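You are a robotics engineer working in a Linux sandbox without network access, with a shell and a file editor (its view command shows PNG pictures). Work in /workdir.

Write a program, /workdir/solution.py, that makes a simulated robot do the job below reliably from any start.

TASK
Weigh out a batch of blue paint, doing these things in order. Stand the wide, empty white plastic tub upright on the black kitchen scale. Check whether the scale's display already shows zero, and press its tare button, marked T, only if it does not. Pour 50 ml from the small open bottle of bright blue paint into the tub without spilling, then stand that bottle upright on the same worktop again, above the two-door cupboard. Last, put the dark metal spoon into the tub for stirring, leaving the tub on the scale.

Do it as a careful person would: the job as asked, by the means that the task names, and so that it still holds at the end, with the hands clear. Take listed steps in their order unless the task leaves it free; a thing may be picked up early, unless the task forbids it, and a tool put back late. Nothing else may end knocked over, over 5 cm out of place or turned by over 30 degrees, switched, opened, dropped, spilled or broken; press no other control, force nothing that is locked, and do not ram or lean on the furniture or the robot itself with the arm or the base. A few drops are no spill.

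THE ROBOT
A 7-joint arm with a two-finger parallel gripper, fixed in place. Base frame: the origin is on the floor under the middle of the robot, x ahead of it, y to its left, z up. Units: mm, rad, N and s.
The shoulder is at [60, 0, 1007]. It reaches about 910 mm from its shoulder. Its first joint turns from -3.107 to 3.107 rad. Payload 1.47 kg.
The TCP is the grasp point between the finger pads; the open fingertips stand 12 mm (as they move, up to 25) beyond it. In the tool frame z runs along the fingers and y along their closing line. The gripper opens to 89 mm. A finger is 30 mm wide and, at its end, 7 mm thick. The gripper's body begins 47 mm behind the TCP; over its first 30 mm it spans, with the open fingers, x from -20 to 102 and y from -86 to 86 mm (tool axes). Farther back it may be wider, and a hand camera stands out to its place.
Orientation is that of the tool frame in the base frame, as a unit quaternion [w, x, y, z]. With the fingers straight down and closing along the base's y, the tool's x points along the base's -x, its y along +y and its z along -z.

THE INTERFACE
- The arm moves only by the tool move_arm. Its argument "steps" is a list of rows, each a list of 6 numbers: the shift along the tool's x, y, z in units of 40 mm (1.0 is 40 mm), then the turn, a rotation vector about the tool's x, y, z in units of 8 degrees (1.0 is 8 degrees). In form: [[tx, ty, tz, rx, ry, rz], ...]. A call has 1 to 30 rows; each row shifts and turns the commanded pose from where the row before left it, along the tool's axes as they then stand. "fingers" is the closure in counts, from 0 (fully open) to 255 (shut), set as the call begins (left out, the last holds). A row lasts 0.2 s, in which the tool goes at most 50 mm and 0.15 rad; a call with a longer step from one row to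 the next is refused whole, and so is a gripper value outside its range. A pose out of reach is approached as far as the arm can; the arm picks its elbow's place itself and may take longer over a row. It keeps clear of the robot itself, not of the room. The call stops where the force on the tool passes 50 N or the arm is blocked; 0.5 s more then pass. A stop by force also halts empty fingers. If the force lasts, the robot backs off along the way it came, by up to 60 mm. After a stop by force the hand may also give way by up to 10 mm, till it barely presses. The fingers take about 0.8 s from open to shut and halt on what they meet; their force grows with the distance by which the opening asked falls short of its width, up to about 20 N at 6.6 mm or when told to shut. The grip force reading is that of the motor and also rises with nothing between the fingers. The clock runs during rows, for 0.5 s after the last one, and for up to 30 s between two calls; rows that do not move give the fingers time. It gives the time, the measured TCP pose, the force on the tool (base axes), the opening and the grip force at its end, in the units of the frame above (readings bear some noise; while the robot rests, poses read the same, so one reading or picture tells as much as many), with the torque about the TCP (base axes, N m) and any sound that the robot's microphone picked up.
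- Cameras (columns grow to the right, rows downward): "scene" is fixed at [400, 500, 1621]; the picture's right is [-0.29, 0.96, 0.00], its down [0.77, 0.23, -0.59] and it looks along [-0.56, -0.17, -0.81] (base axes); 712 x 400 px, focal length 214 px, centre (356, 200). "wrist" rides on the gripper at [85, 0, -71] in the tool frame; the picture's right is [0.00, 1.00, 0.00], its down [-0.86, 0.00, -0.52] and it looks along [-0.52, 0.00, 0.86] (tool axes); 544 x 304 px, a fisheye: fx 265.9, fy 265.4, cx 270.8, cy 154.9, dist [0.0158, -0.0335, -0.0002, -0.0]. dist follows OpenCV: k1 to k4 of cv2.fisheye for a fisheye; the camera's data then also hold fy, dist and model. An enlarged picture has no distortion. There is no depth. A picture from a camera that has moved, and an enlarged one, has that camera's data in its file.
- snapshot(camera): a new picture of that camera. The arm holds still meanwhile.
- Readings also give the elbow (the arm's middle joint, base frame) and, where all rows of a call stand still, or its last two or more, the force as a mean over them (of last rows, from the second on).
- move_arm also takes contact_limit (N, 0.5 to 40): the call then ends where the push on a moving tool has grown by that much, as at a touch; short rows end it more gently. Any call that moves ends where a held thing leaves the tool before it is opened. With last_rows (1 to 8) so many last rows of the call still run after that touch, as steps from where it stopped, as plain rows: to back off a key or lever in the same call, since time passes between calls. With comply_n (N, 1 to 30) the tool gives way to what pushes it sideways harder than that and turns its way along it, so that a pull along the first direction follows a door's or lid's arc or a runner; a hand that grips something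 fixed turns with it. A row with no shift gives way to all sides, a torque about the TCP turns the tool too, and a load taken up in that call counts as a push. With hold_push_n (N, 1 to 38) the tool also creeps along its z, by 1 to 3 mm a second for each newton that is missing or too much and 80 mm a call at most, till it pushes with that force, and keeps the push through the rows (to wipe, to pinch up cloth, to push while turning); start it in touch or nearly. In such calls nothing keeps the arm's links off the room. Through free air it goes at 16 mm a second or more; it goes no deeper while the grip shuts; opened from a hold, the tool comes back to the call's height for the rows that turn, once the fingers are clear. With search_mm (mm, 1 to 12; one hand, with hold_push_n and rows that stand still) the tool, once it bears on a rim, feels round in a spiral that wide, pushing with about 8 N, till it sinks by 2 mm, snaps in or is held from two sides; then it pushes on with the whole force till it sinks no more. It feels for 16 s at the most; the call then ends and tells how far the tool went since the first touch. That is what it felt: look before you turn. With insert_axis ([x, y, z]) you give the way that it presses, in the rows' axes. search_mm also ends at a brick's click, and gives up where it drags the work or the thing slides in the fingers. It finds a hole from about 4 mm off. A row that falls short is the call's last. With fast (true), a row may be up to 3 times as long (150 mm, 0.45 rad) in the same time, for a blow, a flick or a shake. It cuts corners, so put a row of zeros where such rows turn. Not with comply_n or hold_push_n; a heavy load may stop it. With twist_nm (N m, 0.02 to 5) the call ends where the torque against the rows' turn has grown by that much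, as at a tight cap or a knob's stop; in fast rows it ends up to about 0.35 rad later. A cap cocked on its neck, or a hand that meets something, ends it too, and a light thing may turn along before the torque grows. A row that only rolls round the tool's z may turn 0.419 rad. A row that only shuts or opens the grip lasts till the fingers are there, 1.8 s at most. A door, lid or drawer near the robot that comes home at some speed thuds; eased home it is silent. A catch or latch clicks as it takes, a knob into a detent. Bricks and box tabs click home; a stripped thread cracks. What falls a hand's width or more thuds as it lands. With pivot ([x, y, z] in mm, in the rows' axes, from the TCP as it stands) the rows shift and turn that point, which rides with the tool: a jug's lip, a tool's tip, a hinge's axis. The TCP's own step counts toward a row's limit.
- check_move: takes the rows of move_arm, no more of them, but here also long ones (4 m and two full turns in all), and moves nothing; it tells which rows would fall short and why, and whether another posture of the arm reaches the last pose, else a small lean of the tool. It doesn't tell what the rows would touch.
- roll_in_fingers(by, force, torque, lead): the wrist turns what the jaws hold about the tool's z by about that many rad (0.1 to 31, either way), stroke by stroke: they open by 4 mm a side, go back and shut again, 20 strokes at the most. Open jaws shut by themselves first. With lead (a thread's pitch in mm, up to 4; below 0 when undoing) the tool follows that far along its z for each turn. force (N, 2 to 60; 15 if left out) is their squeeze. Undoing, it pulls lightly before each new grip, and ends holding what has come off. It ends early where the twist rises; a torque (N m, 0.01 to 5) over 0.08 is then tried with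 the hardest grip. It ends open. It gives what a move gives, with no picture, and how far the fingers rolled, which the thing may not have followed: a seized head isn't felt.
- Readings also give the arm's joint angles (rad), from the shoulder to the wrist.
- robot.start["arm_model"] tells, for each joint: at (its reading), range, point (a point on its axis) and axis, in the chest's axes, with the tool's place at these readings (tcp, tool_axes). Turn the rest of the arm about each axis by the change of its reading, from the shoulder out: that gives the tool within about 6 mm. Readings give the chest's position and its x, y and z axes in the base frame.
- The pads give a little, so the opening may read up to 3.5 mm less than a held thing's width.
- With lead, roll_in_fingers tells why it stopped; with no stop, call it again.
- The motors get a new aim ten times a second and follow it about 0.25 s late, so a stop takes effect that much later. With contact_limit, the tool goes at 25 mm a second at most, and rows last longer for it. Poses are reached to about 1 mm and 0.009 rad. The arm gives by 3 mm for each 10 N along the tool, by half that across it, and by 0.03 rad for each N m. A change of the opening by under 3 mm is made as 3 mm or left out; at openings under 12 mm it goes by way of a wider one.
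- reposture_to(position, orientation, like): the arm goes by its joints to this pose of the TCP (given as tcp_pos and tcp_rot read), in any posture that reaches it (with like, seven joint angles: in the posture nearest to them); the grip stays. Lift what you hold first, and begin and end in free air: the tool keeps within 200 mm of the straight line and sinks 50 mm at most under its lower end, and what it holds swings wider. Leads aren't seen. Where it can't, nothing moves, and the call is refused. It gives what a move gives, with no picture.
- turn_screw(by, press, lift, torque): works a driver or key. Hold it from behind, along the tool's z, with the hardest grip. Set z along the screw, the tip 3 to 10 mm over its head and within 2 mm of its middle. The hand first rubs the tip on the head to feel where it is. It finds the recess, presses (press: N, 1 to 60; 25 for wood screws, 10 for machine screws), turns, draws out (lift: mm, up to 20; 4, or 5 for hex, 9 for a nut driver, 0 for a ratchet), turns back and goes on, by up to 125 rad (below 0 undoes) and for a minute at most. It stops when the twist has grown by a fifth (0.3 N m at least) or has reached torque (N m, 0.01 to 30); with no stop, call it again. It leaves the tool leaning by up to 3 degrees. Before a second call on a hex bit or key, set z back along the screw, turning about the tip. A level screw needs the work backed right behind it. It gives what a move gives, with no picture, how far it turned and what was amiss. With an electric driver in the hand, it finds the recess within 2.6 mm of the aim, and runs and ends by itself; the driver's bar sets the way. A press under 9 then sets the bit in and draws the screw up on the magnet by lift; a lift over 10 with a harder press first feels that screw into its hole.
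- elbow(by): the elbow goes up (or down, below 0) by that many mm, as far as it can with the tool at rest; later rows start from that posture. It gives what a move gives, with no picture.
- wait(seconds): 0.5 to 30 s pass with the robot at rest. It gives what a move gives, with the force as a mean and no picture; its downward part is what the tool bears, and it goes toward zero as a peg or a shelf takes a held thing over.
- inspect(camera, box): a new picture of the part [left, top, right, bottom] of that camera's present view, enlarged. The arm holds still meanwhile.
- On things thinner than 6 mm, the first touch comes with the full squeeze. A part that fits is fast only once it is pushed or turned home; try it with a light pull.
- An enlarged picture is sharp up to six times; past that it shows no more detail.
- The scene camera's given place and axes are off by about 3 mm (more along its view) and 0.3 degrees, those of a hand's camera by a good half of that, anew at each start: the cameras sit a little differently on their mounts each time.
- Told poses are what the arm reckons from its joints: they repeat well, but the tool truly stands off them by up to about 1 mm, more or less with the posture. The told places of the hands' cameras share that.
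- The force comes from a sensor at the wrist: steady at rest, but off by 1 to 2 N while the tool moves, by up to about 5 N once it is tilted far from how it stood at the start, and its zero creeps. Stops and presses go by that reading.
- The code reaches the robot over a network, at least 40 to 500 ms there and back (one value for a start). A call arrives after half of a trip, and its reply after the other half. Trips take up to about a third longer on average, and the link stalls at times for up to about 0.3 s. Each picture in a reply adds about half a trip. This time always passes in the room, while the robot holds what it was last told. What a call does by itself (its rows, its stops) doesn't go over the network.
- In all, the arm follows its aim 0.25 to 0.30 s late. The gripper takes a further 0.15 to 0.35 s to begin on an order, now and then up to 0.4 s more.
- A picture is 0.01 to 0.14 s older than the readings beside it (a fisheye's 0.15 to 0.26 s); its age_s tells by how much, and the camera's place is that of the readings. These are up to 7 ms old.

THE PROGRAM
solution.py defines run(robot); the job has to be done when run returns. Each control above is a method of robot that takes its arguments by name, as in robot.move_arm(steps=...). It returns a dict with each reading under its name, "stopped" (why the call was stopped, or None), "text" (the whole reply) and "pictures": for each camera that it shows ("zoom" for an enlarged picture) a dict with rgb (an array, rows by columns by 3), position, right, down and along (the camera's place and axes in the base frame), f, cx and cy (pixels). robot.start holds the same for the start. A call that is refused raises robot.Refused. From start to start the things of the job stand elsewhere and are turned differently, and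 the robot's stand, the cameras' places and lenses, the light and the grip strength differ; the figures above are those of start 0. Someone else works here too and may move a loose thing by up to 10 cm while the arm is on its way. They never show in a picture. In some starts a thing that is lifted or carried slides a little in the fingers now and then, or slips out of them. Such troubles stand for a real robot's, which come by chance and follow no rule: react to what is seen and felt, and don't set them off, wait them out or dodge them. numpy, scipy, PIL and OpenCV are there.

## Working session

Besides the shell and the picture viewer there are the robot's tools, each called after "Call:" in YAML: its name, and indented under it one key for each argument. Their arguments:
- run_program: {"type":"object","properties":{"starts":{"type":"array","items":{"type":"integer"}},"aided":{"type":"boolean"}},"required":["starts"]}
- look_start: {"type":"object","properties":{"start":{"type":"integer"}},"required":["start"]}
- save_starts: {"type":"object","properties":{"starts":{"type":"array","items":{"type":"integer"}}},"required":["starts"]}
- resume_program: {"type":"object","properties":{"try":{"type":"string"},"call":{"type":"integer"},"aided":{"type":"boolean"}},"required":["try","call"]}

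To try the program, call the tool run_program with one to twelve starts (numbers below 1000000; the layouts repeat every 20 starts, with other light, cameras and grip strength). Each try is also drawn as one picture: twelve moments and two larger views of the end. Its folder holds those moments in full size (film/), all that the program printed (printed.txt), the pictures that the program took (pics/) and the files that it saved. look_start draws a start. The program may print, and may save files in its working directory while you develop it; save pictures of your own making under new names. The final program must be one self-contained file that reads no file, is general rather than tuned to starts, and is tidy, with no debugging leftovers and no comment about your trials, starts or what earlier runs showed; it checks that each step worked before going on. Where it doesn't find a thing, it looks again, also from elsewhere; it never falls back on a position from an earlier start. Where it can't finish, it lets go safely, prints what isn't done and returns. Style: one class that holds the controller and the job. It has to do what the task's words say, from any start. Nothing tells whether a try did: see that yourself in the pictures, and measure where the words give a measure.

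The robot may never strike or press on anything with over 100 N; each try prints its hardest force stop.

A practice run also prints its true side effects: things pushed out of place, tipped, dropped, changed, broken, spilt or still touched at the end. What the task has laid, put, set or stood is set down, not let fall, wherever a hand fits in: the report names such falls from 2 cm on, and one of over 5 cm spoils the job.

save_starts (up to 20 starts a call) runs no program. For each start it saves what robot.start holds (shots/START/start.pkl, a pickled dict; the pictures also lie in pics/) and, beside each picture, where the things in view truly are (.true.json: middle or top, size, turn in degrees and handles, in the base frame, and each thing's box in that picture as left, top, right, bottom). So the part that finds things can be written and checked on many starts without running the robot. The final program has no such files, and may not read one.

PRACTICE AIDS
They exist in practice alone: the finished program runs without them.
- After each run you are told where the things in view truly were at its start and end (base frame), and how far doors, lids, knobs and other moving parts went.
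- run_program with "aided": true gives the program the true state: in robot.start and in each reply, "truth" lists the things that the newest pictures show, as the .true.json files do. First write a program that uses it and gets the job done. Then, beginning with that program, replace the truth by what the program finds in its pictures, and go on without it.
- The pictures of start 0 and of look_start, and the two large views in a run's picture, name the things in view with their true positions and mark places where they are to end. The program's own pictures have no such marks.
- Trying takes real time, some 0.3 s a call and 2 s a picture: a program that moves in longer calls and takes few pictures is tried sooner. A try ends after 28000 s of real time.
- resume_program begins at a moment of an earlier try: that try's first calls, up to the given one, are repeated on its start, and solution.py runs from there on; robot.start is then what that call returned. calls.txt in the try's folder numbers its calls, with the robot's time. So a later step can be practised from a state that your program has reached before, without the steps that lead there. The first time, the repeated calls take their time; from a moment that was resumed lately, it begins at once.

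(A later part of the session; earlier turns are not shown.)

View /workdir/view/a.png

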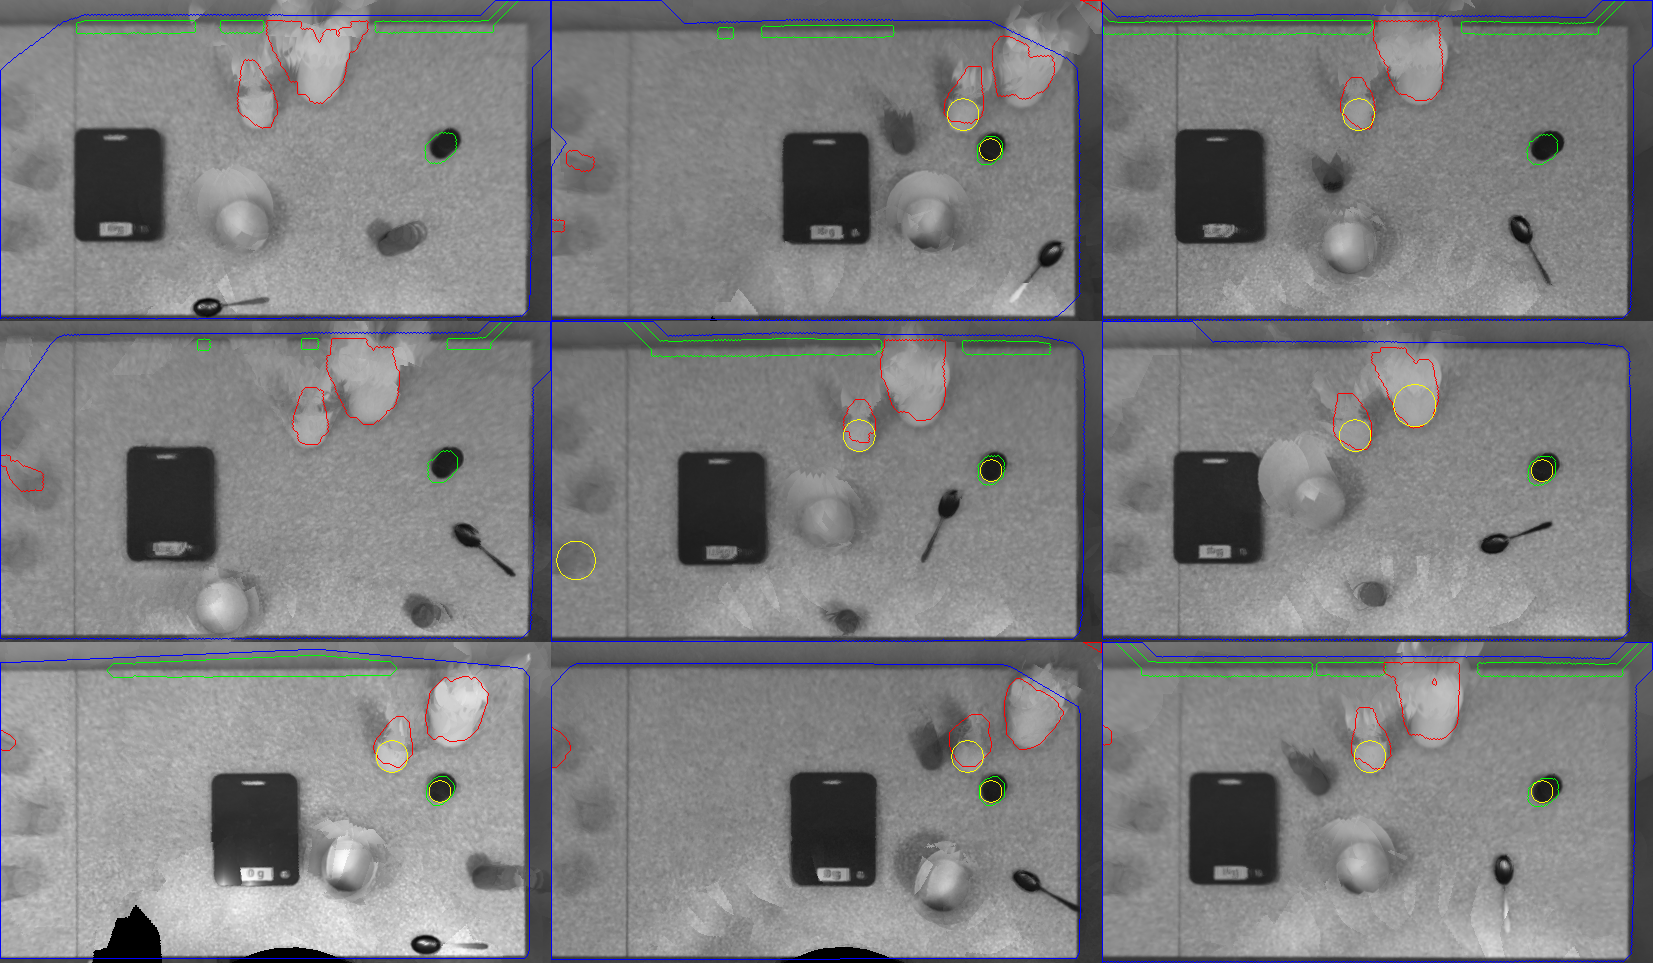

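```bash
cd /workdir && wc -l src/*.py && cat src/a_head.py
```

```text
  114 src/a_head.py
  362 src/b_core.py
  459 src/c_vision.py
  435 src/d_job.py
 1370 total
"""Weigh out a batch of blue paint.

The tub goes onto the scale, the scale is tared if need be, 50 ml are poured by
its display, the bottle goes back onto the worktop and the spoon into the tub.
Lengths are in mm, angles in rad and poses in the robot's base frame.
"""
import itertools

import cv2
import numpy as np
from scipy import ndimage, optimize
from scipy.spatial.transform import Rotation

UP = np.array([0.0, 0.0, 1.0])
DEG = np.pi / 180

# The batch: the paint is a tenth denser than water. No paint runs below the first tilt.
BATCH_ML, PAINT_G_PER_ML = 50.0, 1.1
BATCH_G = BATCH_ML * PAINT_G_PER_ML
FIRST_TILT, LAST_TILT = 52 * DEG, 92 * DEG
STREAM_G, SPOON_G = 6.0, 30.0

# The things. Places on the scale count from the middle of its pan, to the right
# and away from its reader; places on the spoon from its middle toward the handle.
WORKTOP_Z = 870.0
TUB_HEIGHT, TUB_RIM, TUB_FOOT = 120.0, 62.0, 48.0
BOTTLE_HEIGHT, BOTTLE_BODY, BOTTLE_NECK, BOTTLE_SHOULDER = 120.0, 24.5, 20.0, 88.0
BOTTLE_WALL, BOTTLE_MOUTH = 1.2, 19.0
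SCALE_HEIGHT, SCALE_MIDDLE, SCALE_HALF = 18.0, (0.0, -18.0), (85.0, 110.0)
DISPLAY_MIDDLE, DISPLAY_HALF = (0.0, -104.0), (30.25, 12.0)
BUTTON_MIDDLE, BUTTON_HEIGHT = (55.0, -104.0), 3.0
SPOON_HALF, SPOON_BOWL_MIDDLE, SPOON_BOWL_HALF = 77.5, -47.0, (31.0, 19.5)
LOW_CLUTTER, TALL_CLUTTER = 45.0, 220.0

# The display's figures, their pitch, and where the middle of a lone one lies on the display.
FIGURES = (
    "   .:::.       .::       ..::.      .:::.         :::   .:::::::.     .::.    .......:.    .:::.      .:::.   ",
    "  :#####:     :###:     :#####+    :#####+       :###.  :#######+   .+####+  .#########.  :#####+.   :#####:  ",
    " .##+++##.  .+####:    :###++##+  :##++###+     .####.  :##+:+++:   +##++##+  ++++++###. :##+:+##+  :##++###. ",
    " :##.  ##+  :#+:##:    +##.  +##. +#+   +##     +#+##.  +#+        :##:  +++        +#+  +##.  +##. +#+. .##+ ",
    " +#+   +##  :: .##:    :::   :##. .:.   +##.   :#+:##.  +#+        +#+             :##.  +##   :##..##:   +##.",
    " ##+   :##.    .##:          +##       .+#+   .##.:##.  +#+:+++.   +#+ .:.        .##:   :##.  +#+ .##:   :##.",
    ".##+   :##.    .##:         :##:     ++##+.   +#: :##.  +#######:  ##++####.      +#+.    :##+##+.  ##+   +##.",
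    ".##:   :##.    .##:        +##+      +###:   :#+  :##.  +##+:+###  ###+:+###     .##:     :#####+.  +##+:+###.",
    ".##+   :##.    .##:      .+##+       ::+##+ .+#.  :##.  ...   +##. ###.  +##.    +#+.    :##:..+##  .+####+##.",
    " ##+   :##.    .##:     .+##:           :##.:##:::+##+:       .##: ##+   .##:   .##:     ##+   .##:   :::.:##.",
    " +#+   +#+     .##:    .+##:     .:+.   .##::########## ...   :##: +#+   .##:   :##.    .##+   .##:       +## ",
    " :##. .##+     .##:    :##:      .###   +##..:::::+##::.##+   +##. :##.  +##.   +##.     ##+   :##: +#+  .##+ ",
    "  ###+###.  :+++###++: #########. +###++##+       :##.  +###++##:   +##++##+    +#+      :##+::##+. :###+###. ",
    "  .#####:   +########: #########:  +#####+.       :##.   +#####:    .+####+.   .##+       +#####+.   +####+.  ",
    "    .:.      ......... .........    ..::.          ..     ..:..       .::.      ...         .::.      .::.    ",
)
FIGURE_PITCH, FIGURE_MIDDLE = 12.2, (-9.8, 2.2)

# The score from which a find is trusted.
SURE = {"tub": 0.36, "scale": 0.6, "bottle": 0.25, "spoon": 0.55}

# The robot. The arm is kept inside these joint angles, where it moves predictably.
FULL_OPENING = 89.0
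JOINTS_LOW = np.array([-2.8, -1.5, -1.9, 0.62, -2.6, -1.1, -2.8])
JOINTS_HIGH = np.array([2.8, 1.5, 1.9, 2.85, 2.6, 2.7, 2.8])
SURVEY_STEP, STATION_REACHES = 10 * DEG, (380.0, 330.0, 430.0)
RIM_OPENING, BOTTLE_OPENING, SPOON_OPENING = 44.0, 74.0, 36.0
LIP_SHORT, SPOON_GRIP = 14.0, 45.0
MOST_TROUBLES = 8


def unit(azimuth):
    """Level unit vectors."""
    return np.stack([np.cos(azimuth), np.sin(azimuth), np.zeros_like(azimuth, float)], -1)


def bearing(vector):
    return np.arctan2(vector[..., 1], vector[..., 0])


def wrap(angle):
    return (angle + np.pi) % (2 * np.pi) - np.pi


def turn(axis, angle):
    """Rotation matrices about unit axes."""
    vectors = np.asarray(axis) * np.asarray(angle, float)[..., None]
    matrices = Rotation.from_rotvec(vectors.reshape(-1, 3)).as_matrix()
    return matrices.reshape(vectors.shape + (3,))


def turn_vector(matrices):
    vectors = Rotation.from_matrix(matrices.reshape(-1, 3, 3)).as_rotvec()
    return vectors.reshape(matrices.shape[:-1])


def inverse(matrices):
    return np.swapaxes(matrices, -1, -2)


def apply(matrices, vectors):
    return np.einsum("...ij,...j->...i", matrices, vectors)


def tool_axes(azimuth, pitch, roll=0.0):
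    """The tool pointing along an azimuth and pitched down; at no roll its camera is on top."""
    return turn(UP, azimuth) @ turn([0, 1, 0], np.pi / 2 + pitch) @ turn(UP, np.pi + roll)


def combinations(*options):
    """One array for each list of options, together holding every combination."""
    return [a.ravel() for a in np.meshgrid(*options, indexing="ij")]


def blur(image, sigma):
    return cv2.GaussianBlur(np.asarray(image, np.float32), (0, 0), sigma)
```

```bash
cd /workdir && cat src/b_core.py
```

```text
class PaintJob:
    """The robot's controller, and the job that it does."""

    def __init__(self, robot):
        self.robot = robot
        self.note(robot.start)
        model = robot.start["arm_model"]
        axes = np.array(robot.start["chest axes"]).T
        chest = np.array(robot.start["chest position"])
        self.model_angles = np.array(model["at"])
        self.model_points = np.array(model["point"]) @ axes.T + chest
        self.model_axes = np.array(model["axis"]) @ axes.T
        self.model_axes /= np.linalg.norm(self.model_axes, axis=1, keepdims=True)
        self.model_tcp = axes @ model["tcp"] + chest
        self.model_tool = Rotation.from_matrix(axes @ np.array(model["tool_axes"]).T).as_matrix()
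        self.shoulder = self.model_points[0]
        lens = robot.start["pictures"]["wrist"]
        self.lens = {key: lens[key] for key in ("f", "fy", "cx", "cy", "dist", "model") if key in lens}
        self.lens_size = lens["rgb"].shape[1::-1]
        self.lens_place = (np.array(lens["position"]) - self.p) @ self.R
        self.lens_axes = {key: np.array(lens[key]) @ self.R for key in ("right", "down", "along")}
        self.first_azimuth = self.azimuth_of(self.p)
        self.tint, self.brightness = np.ones(3, np.float32), 150.0
        self.things = {}
        self.clutter = None
        self.load = None
        self.way, self.tilt = None, 0.0
        self.aim, self.shunned = None, []
        self.paint = 0
        self.vain_surveys = 0

    # ------------------------------------------------------------------ the arm

    def note(self, reply):
        """Keeps the readings of a reply."""
        self.p = np.array(reply["tcp_pos"], float)
        self.R = Rotation.from_quat(np.roll(reply["tcp_rot"], -1)).as_matrix()
        self.q = np.array(reply["joint angles"], float)
        self.opening = reply["opening"]
        return reply

    def azimuth_of(self, point):
        return bearing(point - self.shoulder)

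    def forward(self, q):
        """For rows of joint angles: TCP, tool axes, and each joint's point and axis."""
        R = np.broadcast_to(np.eye(3), (len(q), 3, 3))
        shift = np.zeros((len(q), 3))
        points, axes = np.empty((2, len(q), 7, 3))
        for joint, (point, axis) in enumerate(zip(self.model_points, self.model_axes)):
            points[:, joint], axes[:, joint] = R @ point + shift, R @ axis
            angle = (q[:, joint] - self.model_angles[joint])[:, None, None]
            cross = np.cross(np.eye(3), axis)
            R = R @ (np.eye(3) + np.sin(angle) * cross + (1 - np.cos(angle)) * (cross @ cross))
            shift = points[:, joint] - R @ point
        return R @ self.model_tcp + shift, R @ self.model_tool, points, axes

    def solve(self, q, p, R, rounds=3):
        """The joint angles nearest to q at the poses, and how far these are still missed."""
        lever = 300.0
        for _ in range(rounds):
            tcp, tool, points, axes = self.forward(q)
            error = np.c_[(p - tcp) / lever, turn_vector(R @ inverse(tool))]
            rates = np.concatenate([np.cross(axes, tcp[:, None] - points) / lever, axes], 2)
            pull = np.linalg.solve(inverse(rates) @ rates + 1e-3 * np.eye(6), error[..., None])
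            q = q + (rates @ pull)[..., 0]
        return q, np.linalg.norm(error, axis=1) * lever

    def rehearse(self, p, R, q=None):
        """Joint angles along paths (path, pose, ...), and each path's least room in the joints."""
        q = np.array(np.broadcast_to(self.q if q is None else q, (len(p), 7)))
        low = np.minimum(JOINTS_LOW, q - 0.02)
        high = np.maximum(JOINTS_HIGH, q + 0.02)
        joints = np.zeros(p.shape[:2] + (7,))
        room = np.full(len(p), 0.4)
        for i in range(p.shape[1]):
            alive = np.flatnonzero(room > 0)
            if len(alive):
                new, missed = self.solve(q[alive], p[alive, i], R[alive, i])
                lost = (missed > 2) | (np.abs(new - q[alive]).max(1) > 0.5)
                spare = np.minimum(new - low[alive], high[alive] - new).min(1)
                room[alive] = np.where(lost, -1, np.minimum(room[alive], spare))
                q[alive] = new
            joints[:, i] = q
        return joints, room

    def path(self, *poses, winding=0):
        """Paths of short steps through poses, each of which may be a batch of choices.

        They curve round the shoulder, and turn about the vertical by the short way,
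        or by the long way in the legs where winding is set.
        """
        count = max(len(np.reshape(part, (-1,) + tail)) for pose in poses
                    for part, tail in zip(pose, ((3,), (3, 3))))
        poses = [(np.broadcast_to(p, (count, 3)), np.broadcast_to(R, (count, 3, 3))) for p, R in poses]
        winding = np.broadcast_to(winding, (count, len(poses) - 1))
        places, axes = [poses[0][0][:, None]], [poses[0][1][:, None]]
        for leg, ((p0, R0), (p1, R1)) in enumerate(zip(poses, poses[1:])):
            change = R1 @ inverse(R0)
            quaternion = Rotation.from_matrix(change).as_quat()
            yaw = wrap(2 * np.arctan2(quaternion[:, 2], quaternion[:, 3]))
            swing = turn_vector(turn(UP, -yaw) @ change)
            yaw = yaw - winding[:, leg] * 2 * np.pi * np.sign(yaw)
            length = np.linalg.norm(p1 - p0, axis=1)
            steps = max(length.max() / 22, (np.abs(yaw) + np.linalg.norm(swing, axis=1)).max() / 0.16)
            t = np.linspace(0, 1, int(steps) + 2)[1:]
            line = p0[:, None] + (p1 - p0)[:, None] * t[:, None]
            r0, r1 = (np.linalg.norm((p - self.shoulder)[:, :2], axis=1)[:, None] for p in (p0, p1))
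            a0, a1 = self.azimuth_of(p0)[:, None], self.azimuth_of(p1)[:, None]
            arc = self.shoulder + unit(a0 + wrap(a1 - a0) * t) * (r0 + (r1 - r0) * t)[..., None]
            line[..., :2] = np.where((length > 150)[:, None, None], arc[..., :2], line[..., :2])
            places.append(line)
            axes.append(turn(UP, yaw[:, None] * t) @ turn(swing[:, None], t) @ R0[:, None])
        return np.concatenate(places, 1), np.concatenate(axes, 1)

    # ------------------------------------------------------------------ keeping clear

    @staticmethod
    def fingertip(opening):
        """How far the fingertips stand beyond the TCP."""
        return 23.5 - 11.5 * (opening / FULL_OPENING) ** 2

    @staticmethod
    def counts(opening):
        return int(np.clip(round(255 * (1 - opening / FULL_OPENING)), 0, 255))

    def finger_boxes(self, opening):
        """Pads, knuckles and outer links as (low corner, high corner) in the tool's axes."""
        tip, y = self.fingertip(opening), opening / 2
        one = np.array([[(-15, y, tip - 38), (15, y + 9, tip)],
                        [(-13, y - 4, -47), (13, y + 19, tip - 36)],
                        [(-8, y, -80), (8, y + 41, -40)]])
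        return np.concatenate([one, one * [1, -1, 1]])

    @staticmethod
    def box_points(boxes, spacing=24):
        points = []
        for low, high in np.asarray(boxes, float):
            sides = [np.linspace(a, b, int(abs(b - a) / spacing) + 2) for a, b in zip(low, high)]
            points += list(itertools.product(*sides))
        return np.array(points)

    def hand_points(self, opening, fingers=True):
        body = [[(-21, -46, -62), (21, 46, -47)], [(-29, -55, -108), (29, 55, -85)],
                [(-38, -52, -150), (38, 52, -130)], [(-58, -18, -118), (-40, 18, -78)],
                [(68, -18, -92), (102, 18, -54)], [(40, -7, -120), (60, 7, -97)]]
        moving = self.finger_boxes(opening)
        return self.box_points(np.concatenate([body, moving if fingers else moving[[2, 5]]]))

    @staticmethod
    def beside_or_above(sideways, above):
        """The distance from an upright thing, given those from its outline and its top."""
        outside = np.hypot(np.maximum(sideways, 0), np.maximum(above, 0))
        return outside + np.minimum(np.maximum(sideways, above), 0)

    def distance(self, points, skip=()):
        """How far points are from the worktop and what stands on it, bar the skipped things."""
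        height = points[..., 2] - WORKTOP_Z
        nearest = np.full(height.shape, 200.0) if "worktop" in skip else np.minimum(height, 200.0)
        for name, (place, yaw) in self.things.items():
            if name in skip or name == "spoon":
                continue
            x, y, z = (points[..., i] - place[i] for i in range(3))
            if name == "scale":
                u = x * np.cos(yaw) + y * np.sin(yaw) - SCALE_MIDDLE[0]
                v = y * np.cos(yaw) - x * np.sin(yaw) - SCALE_MIDDLE[1]
                sideways, top = np.maximum(np.abs(u) - SCALE_HALF[0], np.abs(v) - SCALE_HALF[1]), 0
            elif name == "tub":
                radius = TUB_FOOT + (TUB_RIM + 1 - TUB_FOOT) * np.clip(z / TUB_HEIGHT, 0, 1)
                sideways, top = np.hypot(x, y) - radius, TUB_HEIGHT
            else:
                sideways, top = np.hypot(x, y) - BOTTLE_BODY, BOTTLE_HEIGHT
            nearest = np.minimum(nearest, self.beside_or_above(sideways, z - top))
        if self.clutter is not None and "clutter" not in skip:
            for top, gaps in self.clutter["gaps"]:
                nearest = np.minimum(nearest, self.beside_or_above(self.on_map(gaps, points), height - top))
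        return nearest

    def on_map(self, layer, points):
        """The values of a layer of the worktop's map at points."""
        cell = np.rint((points[..., :2] - self.clutter["corner"]) / self.clutter["pitch"]).astype(int)
        return layer[cell[..., 1].clip(0, len(layer) - 1), cell[..., 0].clip(0, layer.shape[1] - 1)]

    def arm_gaps(self, joints):
        """For rows of joint angles, the least distance of wrist, forearm and elbow."""
        tcp, tool, points, axes = self.forward(joints)
        elbow, wrist = points[:, 3], points[:, 5]
        balls = [(tcp - tool[..., 2] * back, 50) for back in (170, 210, 250)]
        balls += [(wrist + axes[:, 5] * side, 50) for side in (-55, 0, 55)]
        balls += [(wrist + (elbow - wrist) * t, 70) for t in np.linspace(0.25, 1, 5)]
        return np.min([self.distance(centres) - radius for centres, radius in balls], 0)

    def gaps(self, p, R, points, skip=()):
        """For each pose of a path, the least distance of points that ride with the tool."""
        return self.distance(points @ inverse(R) + p[:, None], skip).min(1)

    def moving_points(self, opening=None):
        """The hand and what it holds, in the tool's axes."""
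        hand = self.hand_points(self.opening if opening is None else opening)
        return hand if self.load is None else np.concatenate([hand, self.load["points"]])

    def route(self, p, R, skip=(), like=None, margin=25.0):
        """A clear path to a pose, ending in a posture like the given one, or None.

        Ways that rise, swerve or turn the long way round are tried beside the direct one.
        Near its ends a way need be no clearer than these are.
        """
        p0, R0, points = self.p, self.R, self.moving_points()
        inward = -unit(self.azimuth_of((p0 + p) / 2))
        for rises, swerves in (([0, 40], [0, 60]), ([0, 40, 90, 140, 200, 260], [-110, -55, 0, 60, 120, 190])):
            rise, swerve, long_way = combinations(rises, swerves, [0, 1])
            top = np.maximum(min(p0[2], p[2]) + rise, max(p0[2], p[2]))
            above0, above1 = (a + UP * np.minimum(top - a[2], rise)[:, None] for a in (p0, p))
            winding = np.outer(long_way, [0, 1, 0])
            places, axes = self.path((p0, R0), (above0, R0), (above1, R), (p, R), winding=winding)
            run = np.linalg.norm(np.diff(places[..., :2], axis=1, prepend=places[:, :1, :2]), axis=2).cumsum(1)
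            bulge = np.sin(np.pi * run / np.maximum(run[:, -1:], 1)) * np.minimum(run[:, -1:] / 150, 1)
            places = places + inward * (swerve[:, None] * bulge)[..., None]
            joints, room = self.rehearse(places, axes)
            if like is not None:
                room[np.abs(joints[:, -1] - like).max(1) > 1.5] = -1
            cost = rise + 0.6 * np.abs(swerve) + 30 * long_way - 250 * room
            if self.load is not None:
                cost += 400 * (self.on_map(self.clutter["inset"], places) < 0).mean(1)
            cost[room <= 0] = np.inf
            for i in np.flatnonzero(room > 0):
                gap = np.minimum(self.gaps(places[i], axes[i], points, skip), self.arm_gaps(joints[i]))
                funnel = np.min([gap[end] - 3 + 0.25 * (np.linalg.norm(places[i] - places[i, end], axis=1) - 50).clip(0)
                                 for end in (0, -1)], 0)
                needed = np.minimum(funnel, np.clip(min(gap[0], gap[-1]) - 3, 2, margin))
                cost[i] += 3 * (np.minimum(funnel, 45) - gap).max() if np.all(gap >= needed) else np.inf
            if np.isfinite(cost.min()):
                return places[cost.argmin()], axes[cost.argmin()]
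        return None

    def rank(self, poses, cost, points, skip=(), start=None, least=2.0):
        """Orders choices of a sequence of poses by cost, clearance and room in the joints.

        Gives (cost, choice, joint angles at its first pose, at its last) for those that can be done.
        """
        p0, R0, q0 = start or (self.p, self.R, self.q)
        choice = np.tile(np.flatnonzero(np.isfinite(cost)), 2)
        if not len(choice):
            return []
        long_way = np.arange(len(choice)) >= len(choice) / 2
        poses = [(p[choice], R[choice]) for p, R in poses]
        joints, room = self.rehearse(*self.path((p0, R0), poses[0], winding=long_way[:, None]), q0)
        alive = room > 0
        if not alive.any():
            return []
        choice, long_way, first = choice[alive], long_way[alive], joints[alive, -1]
        poses = [(p[alive], R[alive]) for p, R in poses]
        joints, room = self.rehearse(*self.path(poses[0], *poses), first)
        p, R = (np.stack(part, 1) for part in zip(*poses))
        gap = np.array([min(self.gaps(p[i], R[i], points, skip).min(), self.arm_gaps(joints[i, ::3]).min())
                        if room[i] > 0 else -np.inf for i in range(len(p))])
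        total = cost[choice] + 10 * long_way + 8 / (room.clip(0) + 0.05) + 1500 / (gap.clip(0, 60) + 8)
        for place, axes in self.shunned:
            apart = np.linalg.norm(p[:, 0] - place, axis=1) / 80 + np.linalg.norm(turn_vector(R[:, 0] @ axes.T), axis=1)
            total += 150 * np.exp(-2 * apart ** 2)
        return [(total[i], choice[i], first[i], joints[i, -1]) for i in np.argsort(total)
                if room[i] > 0 and gap[i] >= least]

    # ------------------------------------------------------------------ moving

    def rows(self, places, axes, speed, spin):
        """Rows of move_arm from the present pose along a path, at mm and rad a row."""
        places = np.concatenate([[self.p], np.reshape(places, (-1, 3))])
        axes = np.concatenate([[self.R], np.reshape(axes, (-1, 3, 3))])
        shifts, turns = np.diff(places, axis=0), turn_vector(inverse(axes[:-1]) @ axes[1:])
        lasts = np.maximum(np.linalg.norm(shifts, axis=1) / speed, np.linalg.norm(turns, axis=1) / spin)
        ends = np.r_[0, np.cumsum(lasts + 1e-9)]
        count = int(np.ceil(ends[-1]))
        pace = np.ones(count) if count < 4 else np.r_[0.35, 0.7, np.ones(count - 2), 0.7, 0.35]
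        times = np.r_[0, np.cumsum(pace)] * ends[-1] / pace.sum()
        leg = np.clip(np.searchsorted(ends, times, "right") - 1, 0, len(lasts) - 1)
        part = np.clip((times - ends[leg]) / np.diff(ends)[leg], 0, 1)
        p, R = places[leg] + shifts[leg] * part[:, None], axes[leg] @ turn(turns[leg], part)
        return np.c_[apply(inverse(R[:-1]), np.diff(p, axis=0)) / 40,
                     turn_vector(inverse(R[:-1]) @ R[1:]) / (8 * DEG)].tolist()

    def follow(self, places, axes, speed=32.0, spin=0.11, **options):
        """Moves along a path, and checks that its end was reached."""
        rows = self.rows(places, axes, speed, spin) + [[0.0] * 6]
        for first in range(0, len(rows), 30):
            reply = self.note(self.robot.move_arm(steps=rows[first:first + 30], **options))
            if reply["stopped"]:
                raise RuntimeError("the arm was stopped: " + str(reply["stopped"]))
        missed = np.linalg.norm(self.p - np.reshape(places, (-1, 3))[-1])
        twisted = np.linalg.norm(turn_vector(self.R.T @ np.reshape(axes, (-1, 3, 3))[-1]))
        if missed > 8 or twisted > 4 * DEG:
            raise RuntimeError("the arm fell short of its aim")

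    def go(self, p, R, skip=(), margin=25.0, **options):
        """Moves to a pose by a clear way."""
        way = self.route(p, R, skip, margin=margin)
        if way is None:
            raise RuntimeError("there is no clear way for the arm")
        self.follow(*way, **options)

    def go_to_best(self, ranking, pose, margin=25.0, **options):
        """Moves to the first pose of the best ranked choice that has a clear way, and gives that choice."""
        for _, choice, posture, _ in ranking[:8]:
            way = self.route(pose[0][choice], pose[1][choice], like=posture, margin=margin)
            if way and self.feasible(*way):
                self.aim = (pose[0][choice], pose[1][choice])
                self.follow(*way, **options)
                return choice
        raise RuntimeError("there is no clear way for the arm")

    def shift(self, vector, **options):
        self.follow(self.p + vector, self.R, **options)

    def feasible(self, places, axes):
        """Whether the robot itself expects to follow a path."""
        picks = np.unique(np.linspace(0, len(places) - 1, 29).round().astype(int))
        p, R = np.concatenate([[self.p], places[picks]]), np.concatenate([[self.R], axes[picks]])
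        rows = np.c_[apply(inverse(R[:-1]), np.diff(p, axis=0)) / 40,
                     turn_vector(inverse(R[:-1]) @ R[1:]) / (8 * DEG)]
        return "would fall short" not in self.robot.check_move(steps=rows.tolist())["text"]

    def touch(self, vector, force, speed=2.0):
        """Moves slowly by a vector until something is felt, and tells whether it was."""
        rows = self.rows(self.p + vector, self.R, max(speed, np.linalg.norm(vector) / 27), 0.1)
        return bool(self.note(self.robot.move_arm(steps=rows, contact_limit=force))["stopped"])

    def set_fingers(self, opening):
        self.note(self.robot.move_arm(steps=[[0.0] * 6] * 6, fingers=self.counts(opening)))

    def rest(self, seconds=0.5):
        self.note(self.robot.wait(seconds=seconds))

    def station(self, azimuth, farther=0.0):
        """A pose high over the worktop, with the camera looking down on it; elsewhere after each vain survey."""
        reach = STATION_REACHES[self.vain_surveys % len(STATION_REACHES)] + farther
        place = self.shoulder + unit(np.float64(azimuth)) * reach
        place[2] = WORKTOP_Z + 360
        return place, tool_axes(azimuth, 46 * DEG)

    def go_to_station(self, azimuth):
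        """Brings the empty hand to a station with the elbow straight up, and tells whether that had room."""
        if self.p[2] < WORKTOP_Z + 300:
            here = self.azimuth_of(self.p)
            ways = (self.route(*self.station(here + side * DEG)) for side in (0, 25, -25))
            way = next((way for way in ways if way and self.feasible(*way)), None)
            if way:
                self.follow(*way)
            else:
                self.shift(UP * (WORKTOP_Z + 300 - self.p[2]) - unit(here) * 60)
        for farther in (0, 40, 80):
            p, R = self.station(azimuth, farther)
            q, _ = self.solve(np.array([[wrap(azimuth), -0.8, 0, 2.25, 0, 0.95, 0]]), p, R, rounds=12)
            quaternion = np.roll(Rotation.from_matrix(R).as_quat(), 1)
            try:
                reply = self.robot.reposture_to(position=p.tolist(), orientation=quaternion.tolist(), like=q[0].tolist())
            except self.robot.Refused:
                continue
            if self.note(reply)["stopped"]:
                raise RuntimeError("the arm was stopped: " + str(reply["stopped"]))
            return True
        self.rest()
        return False
```

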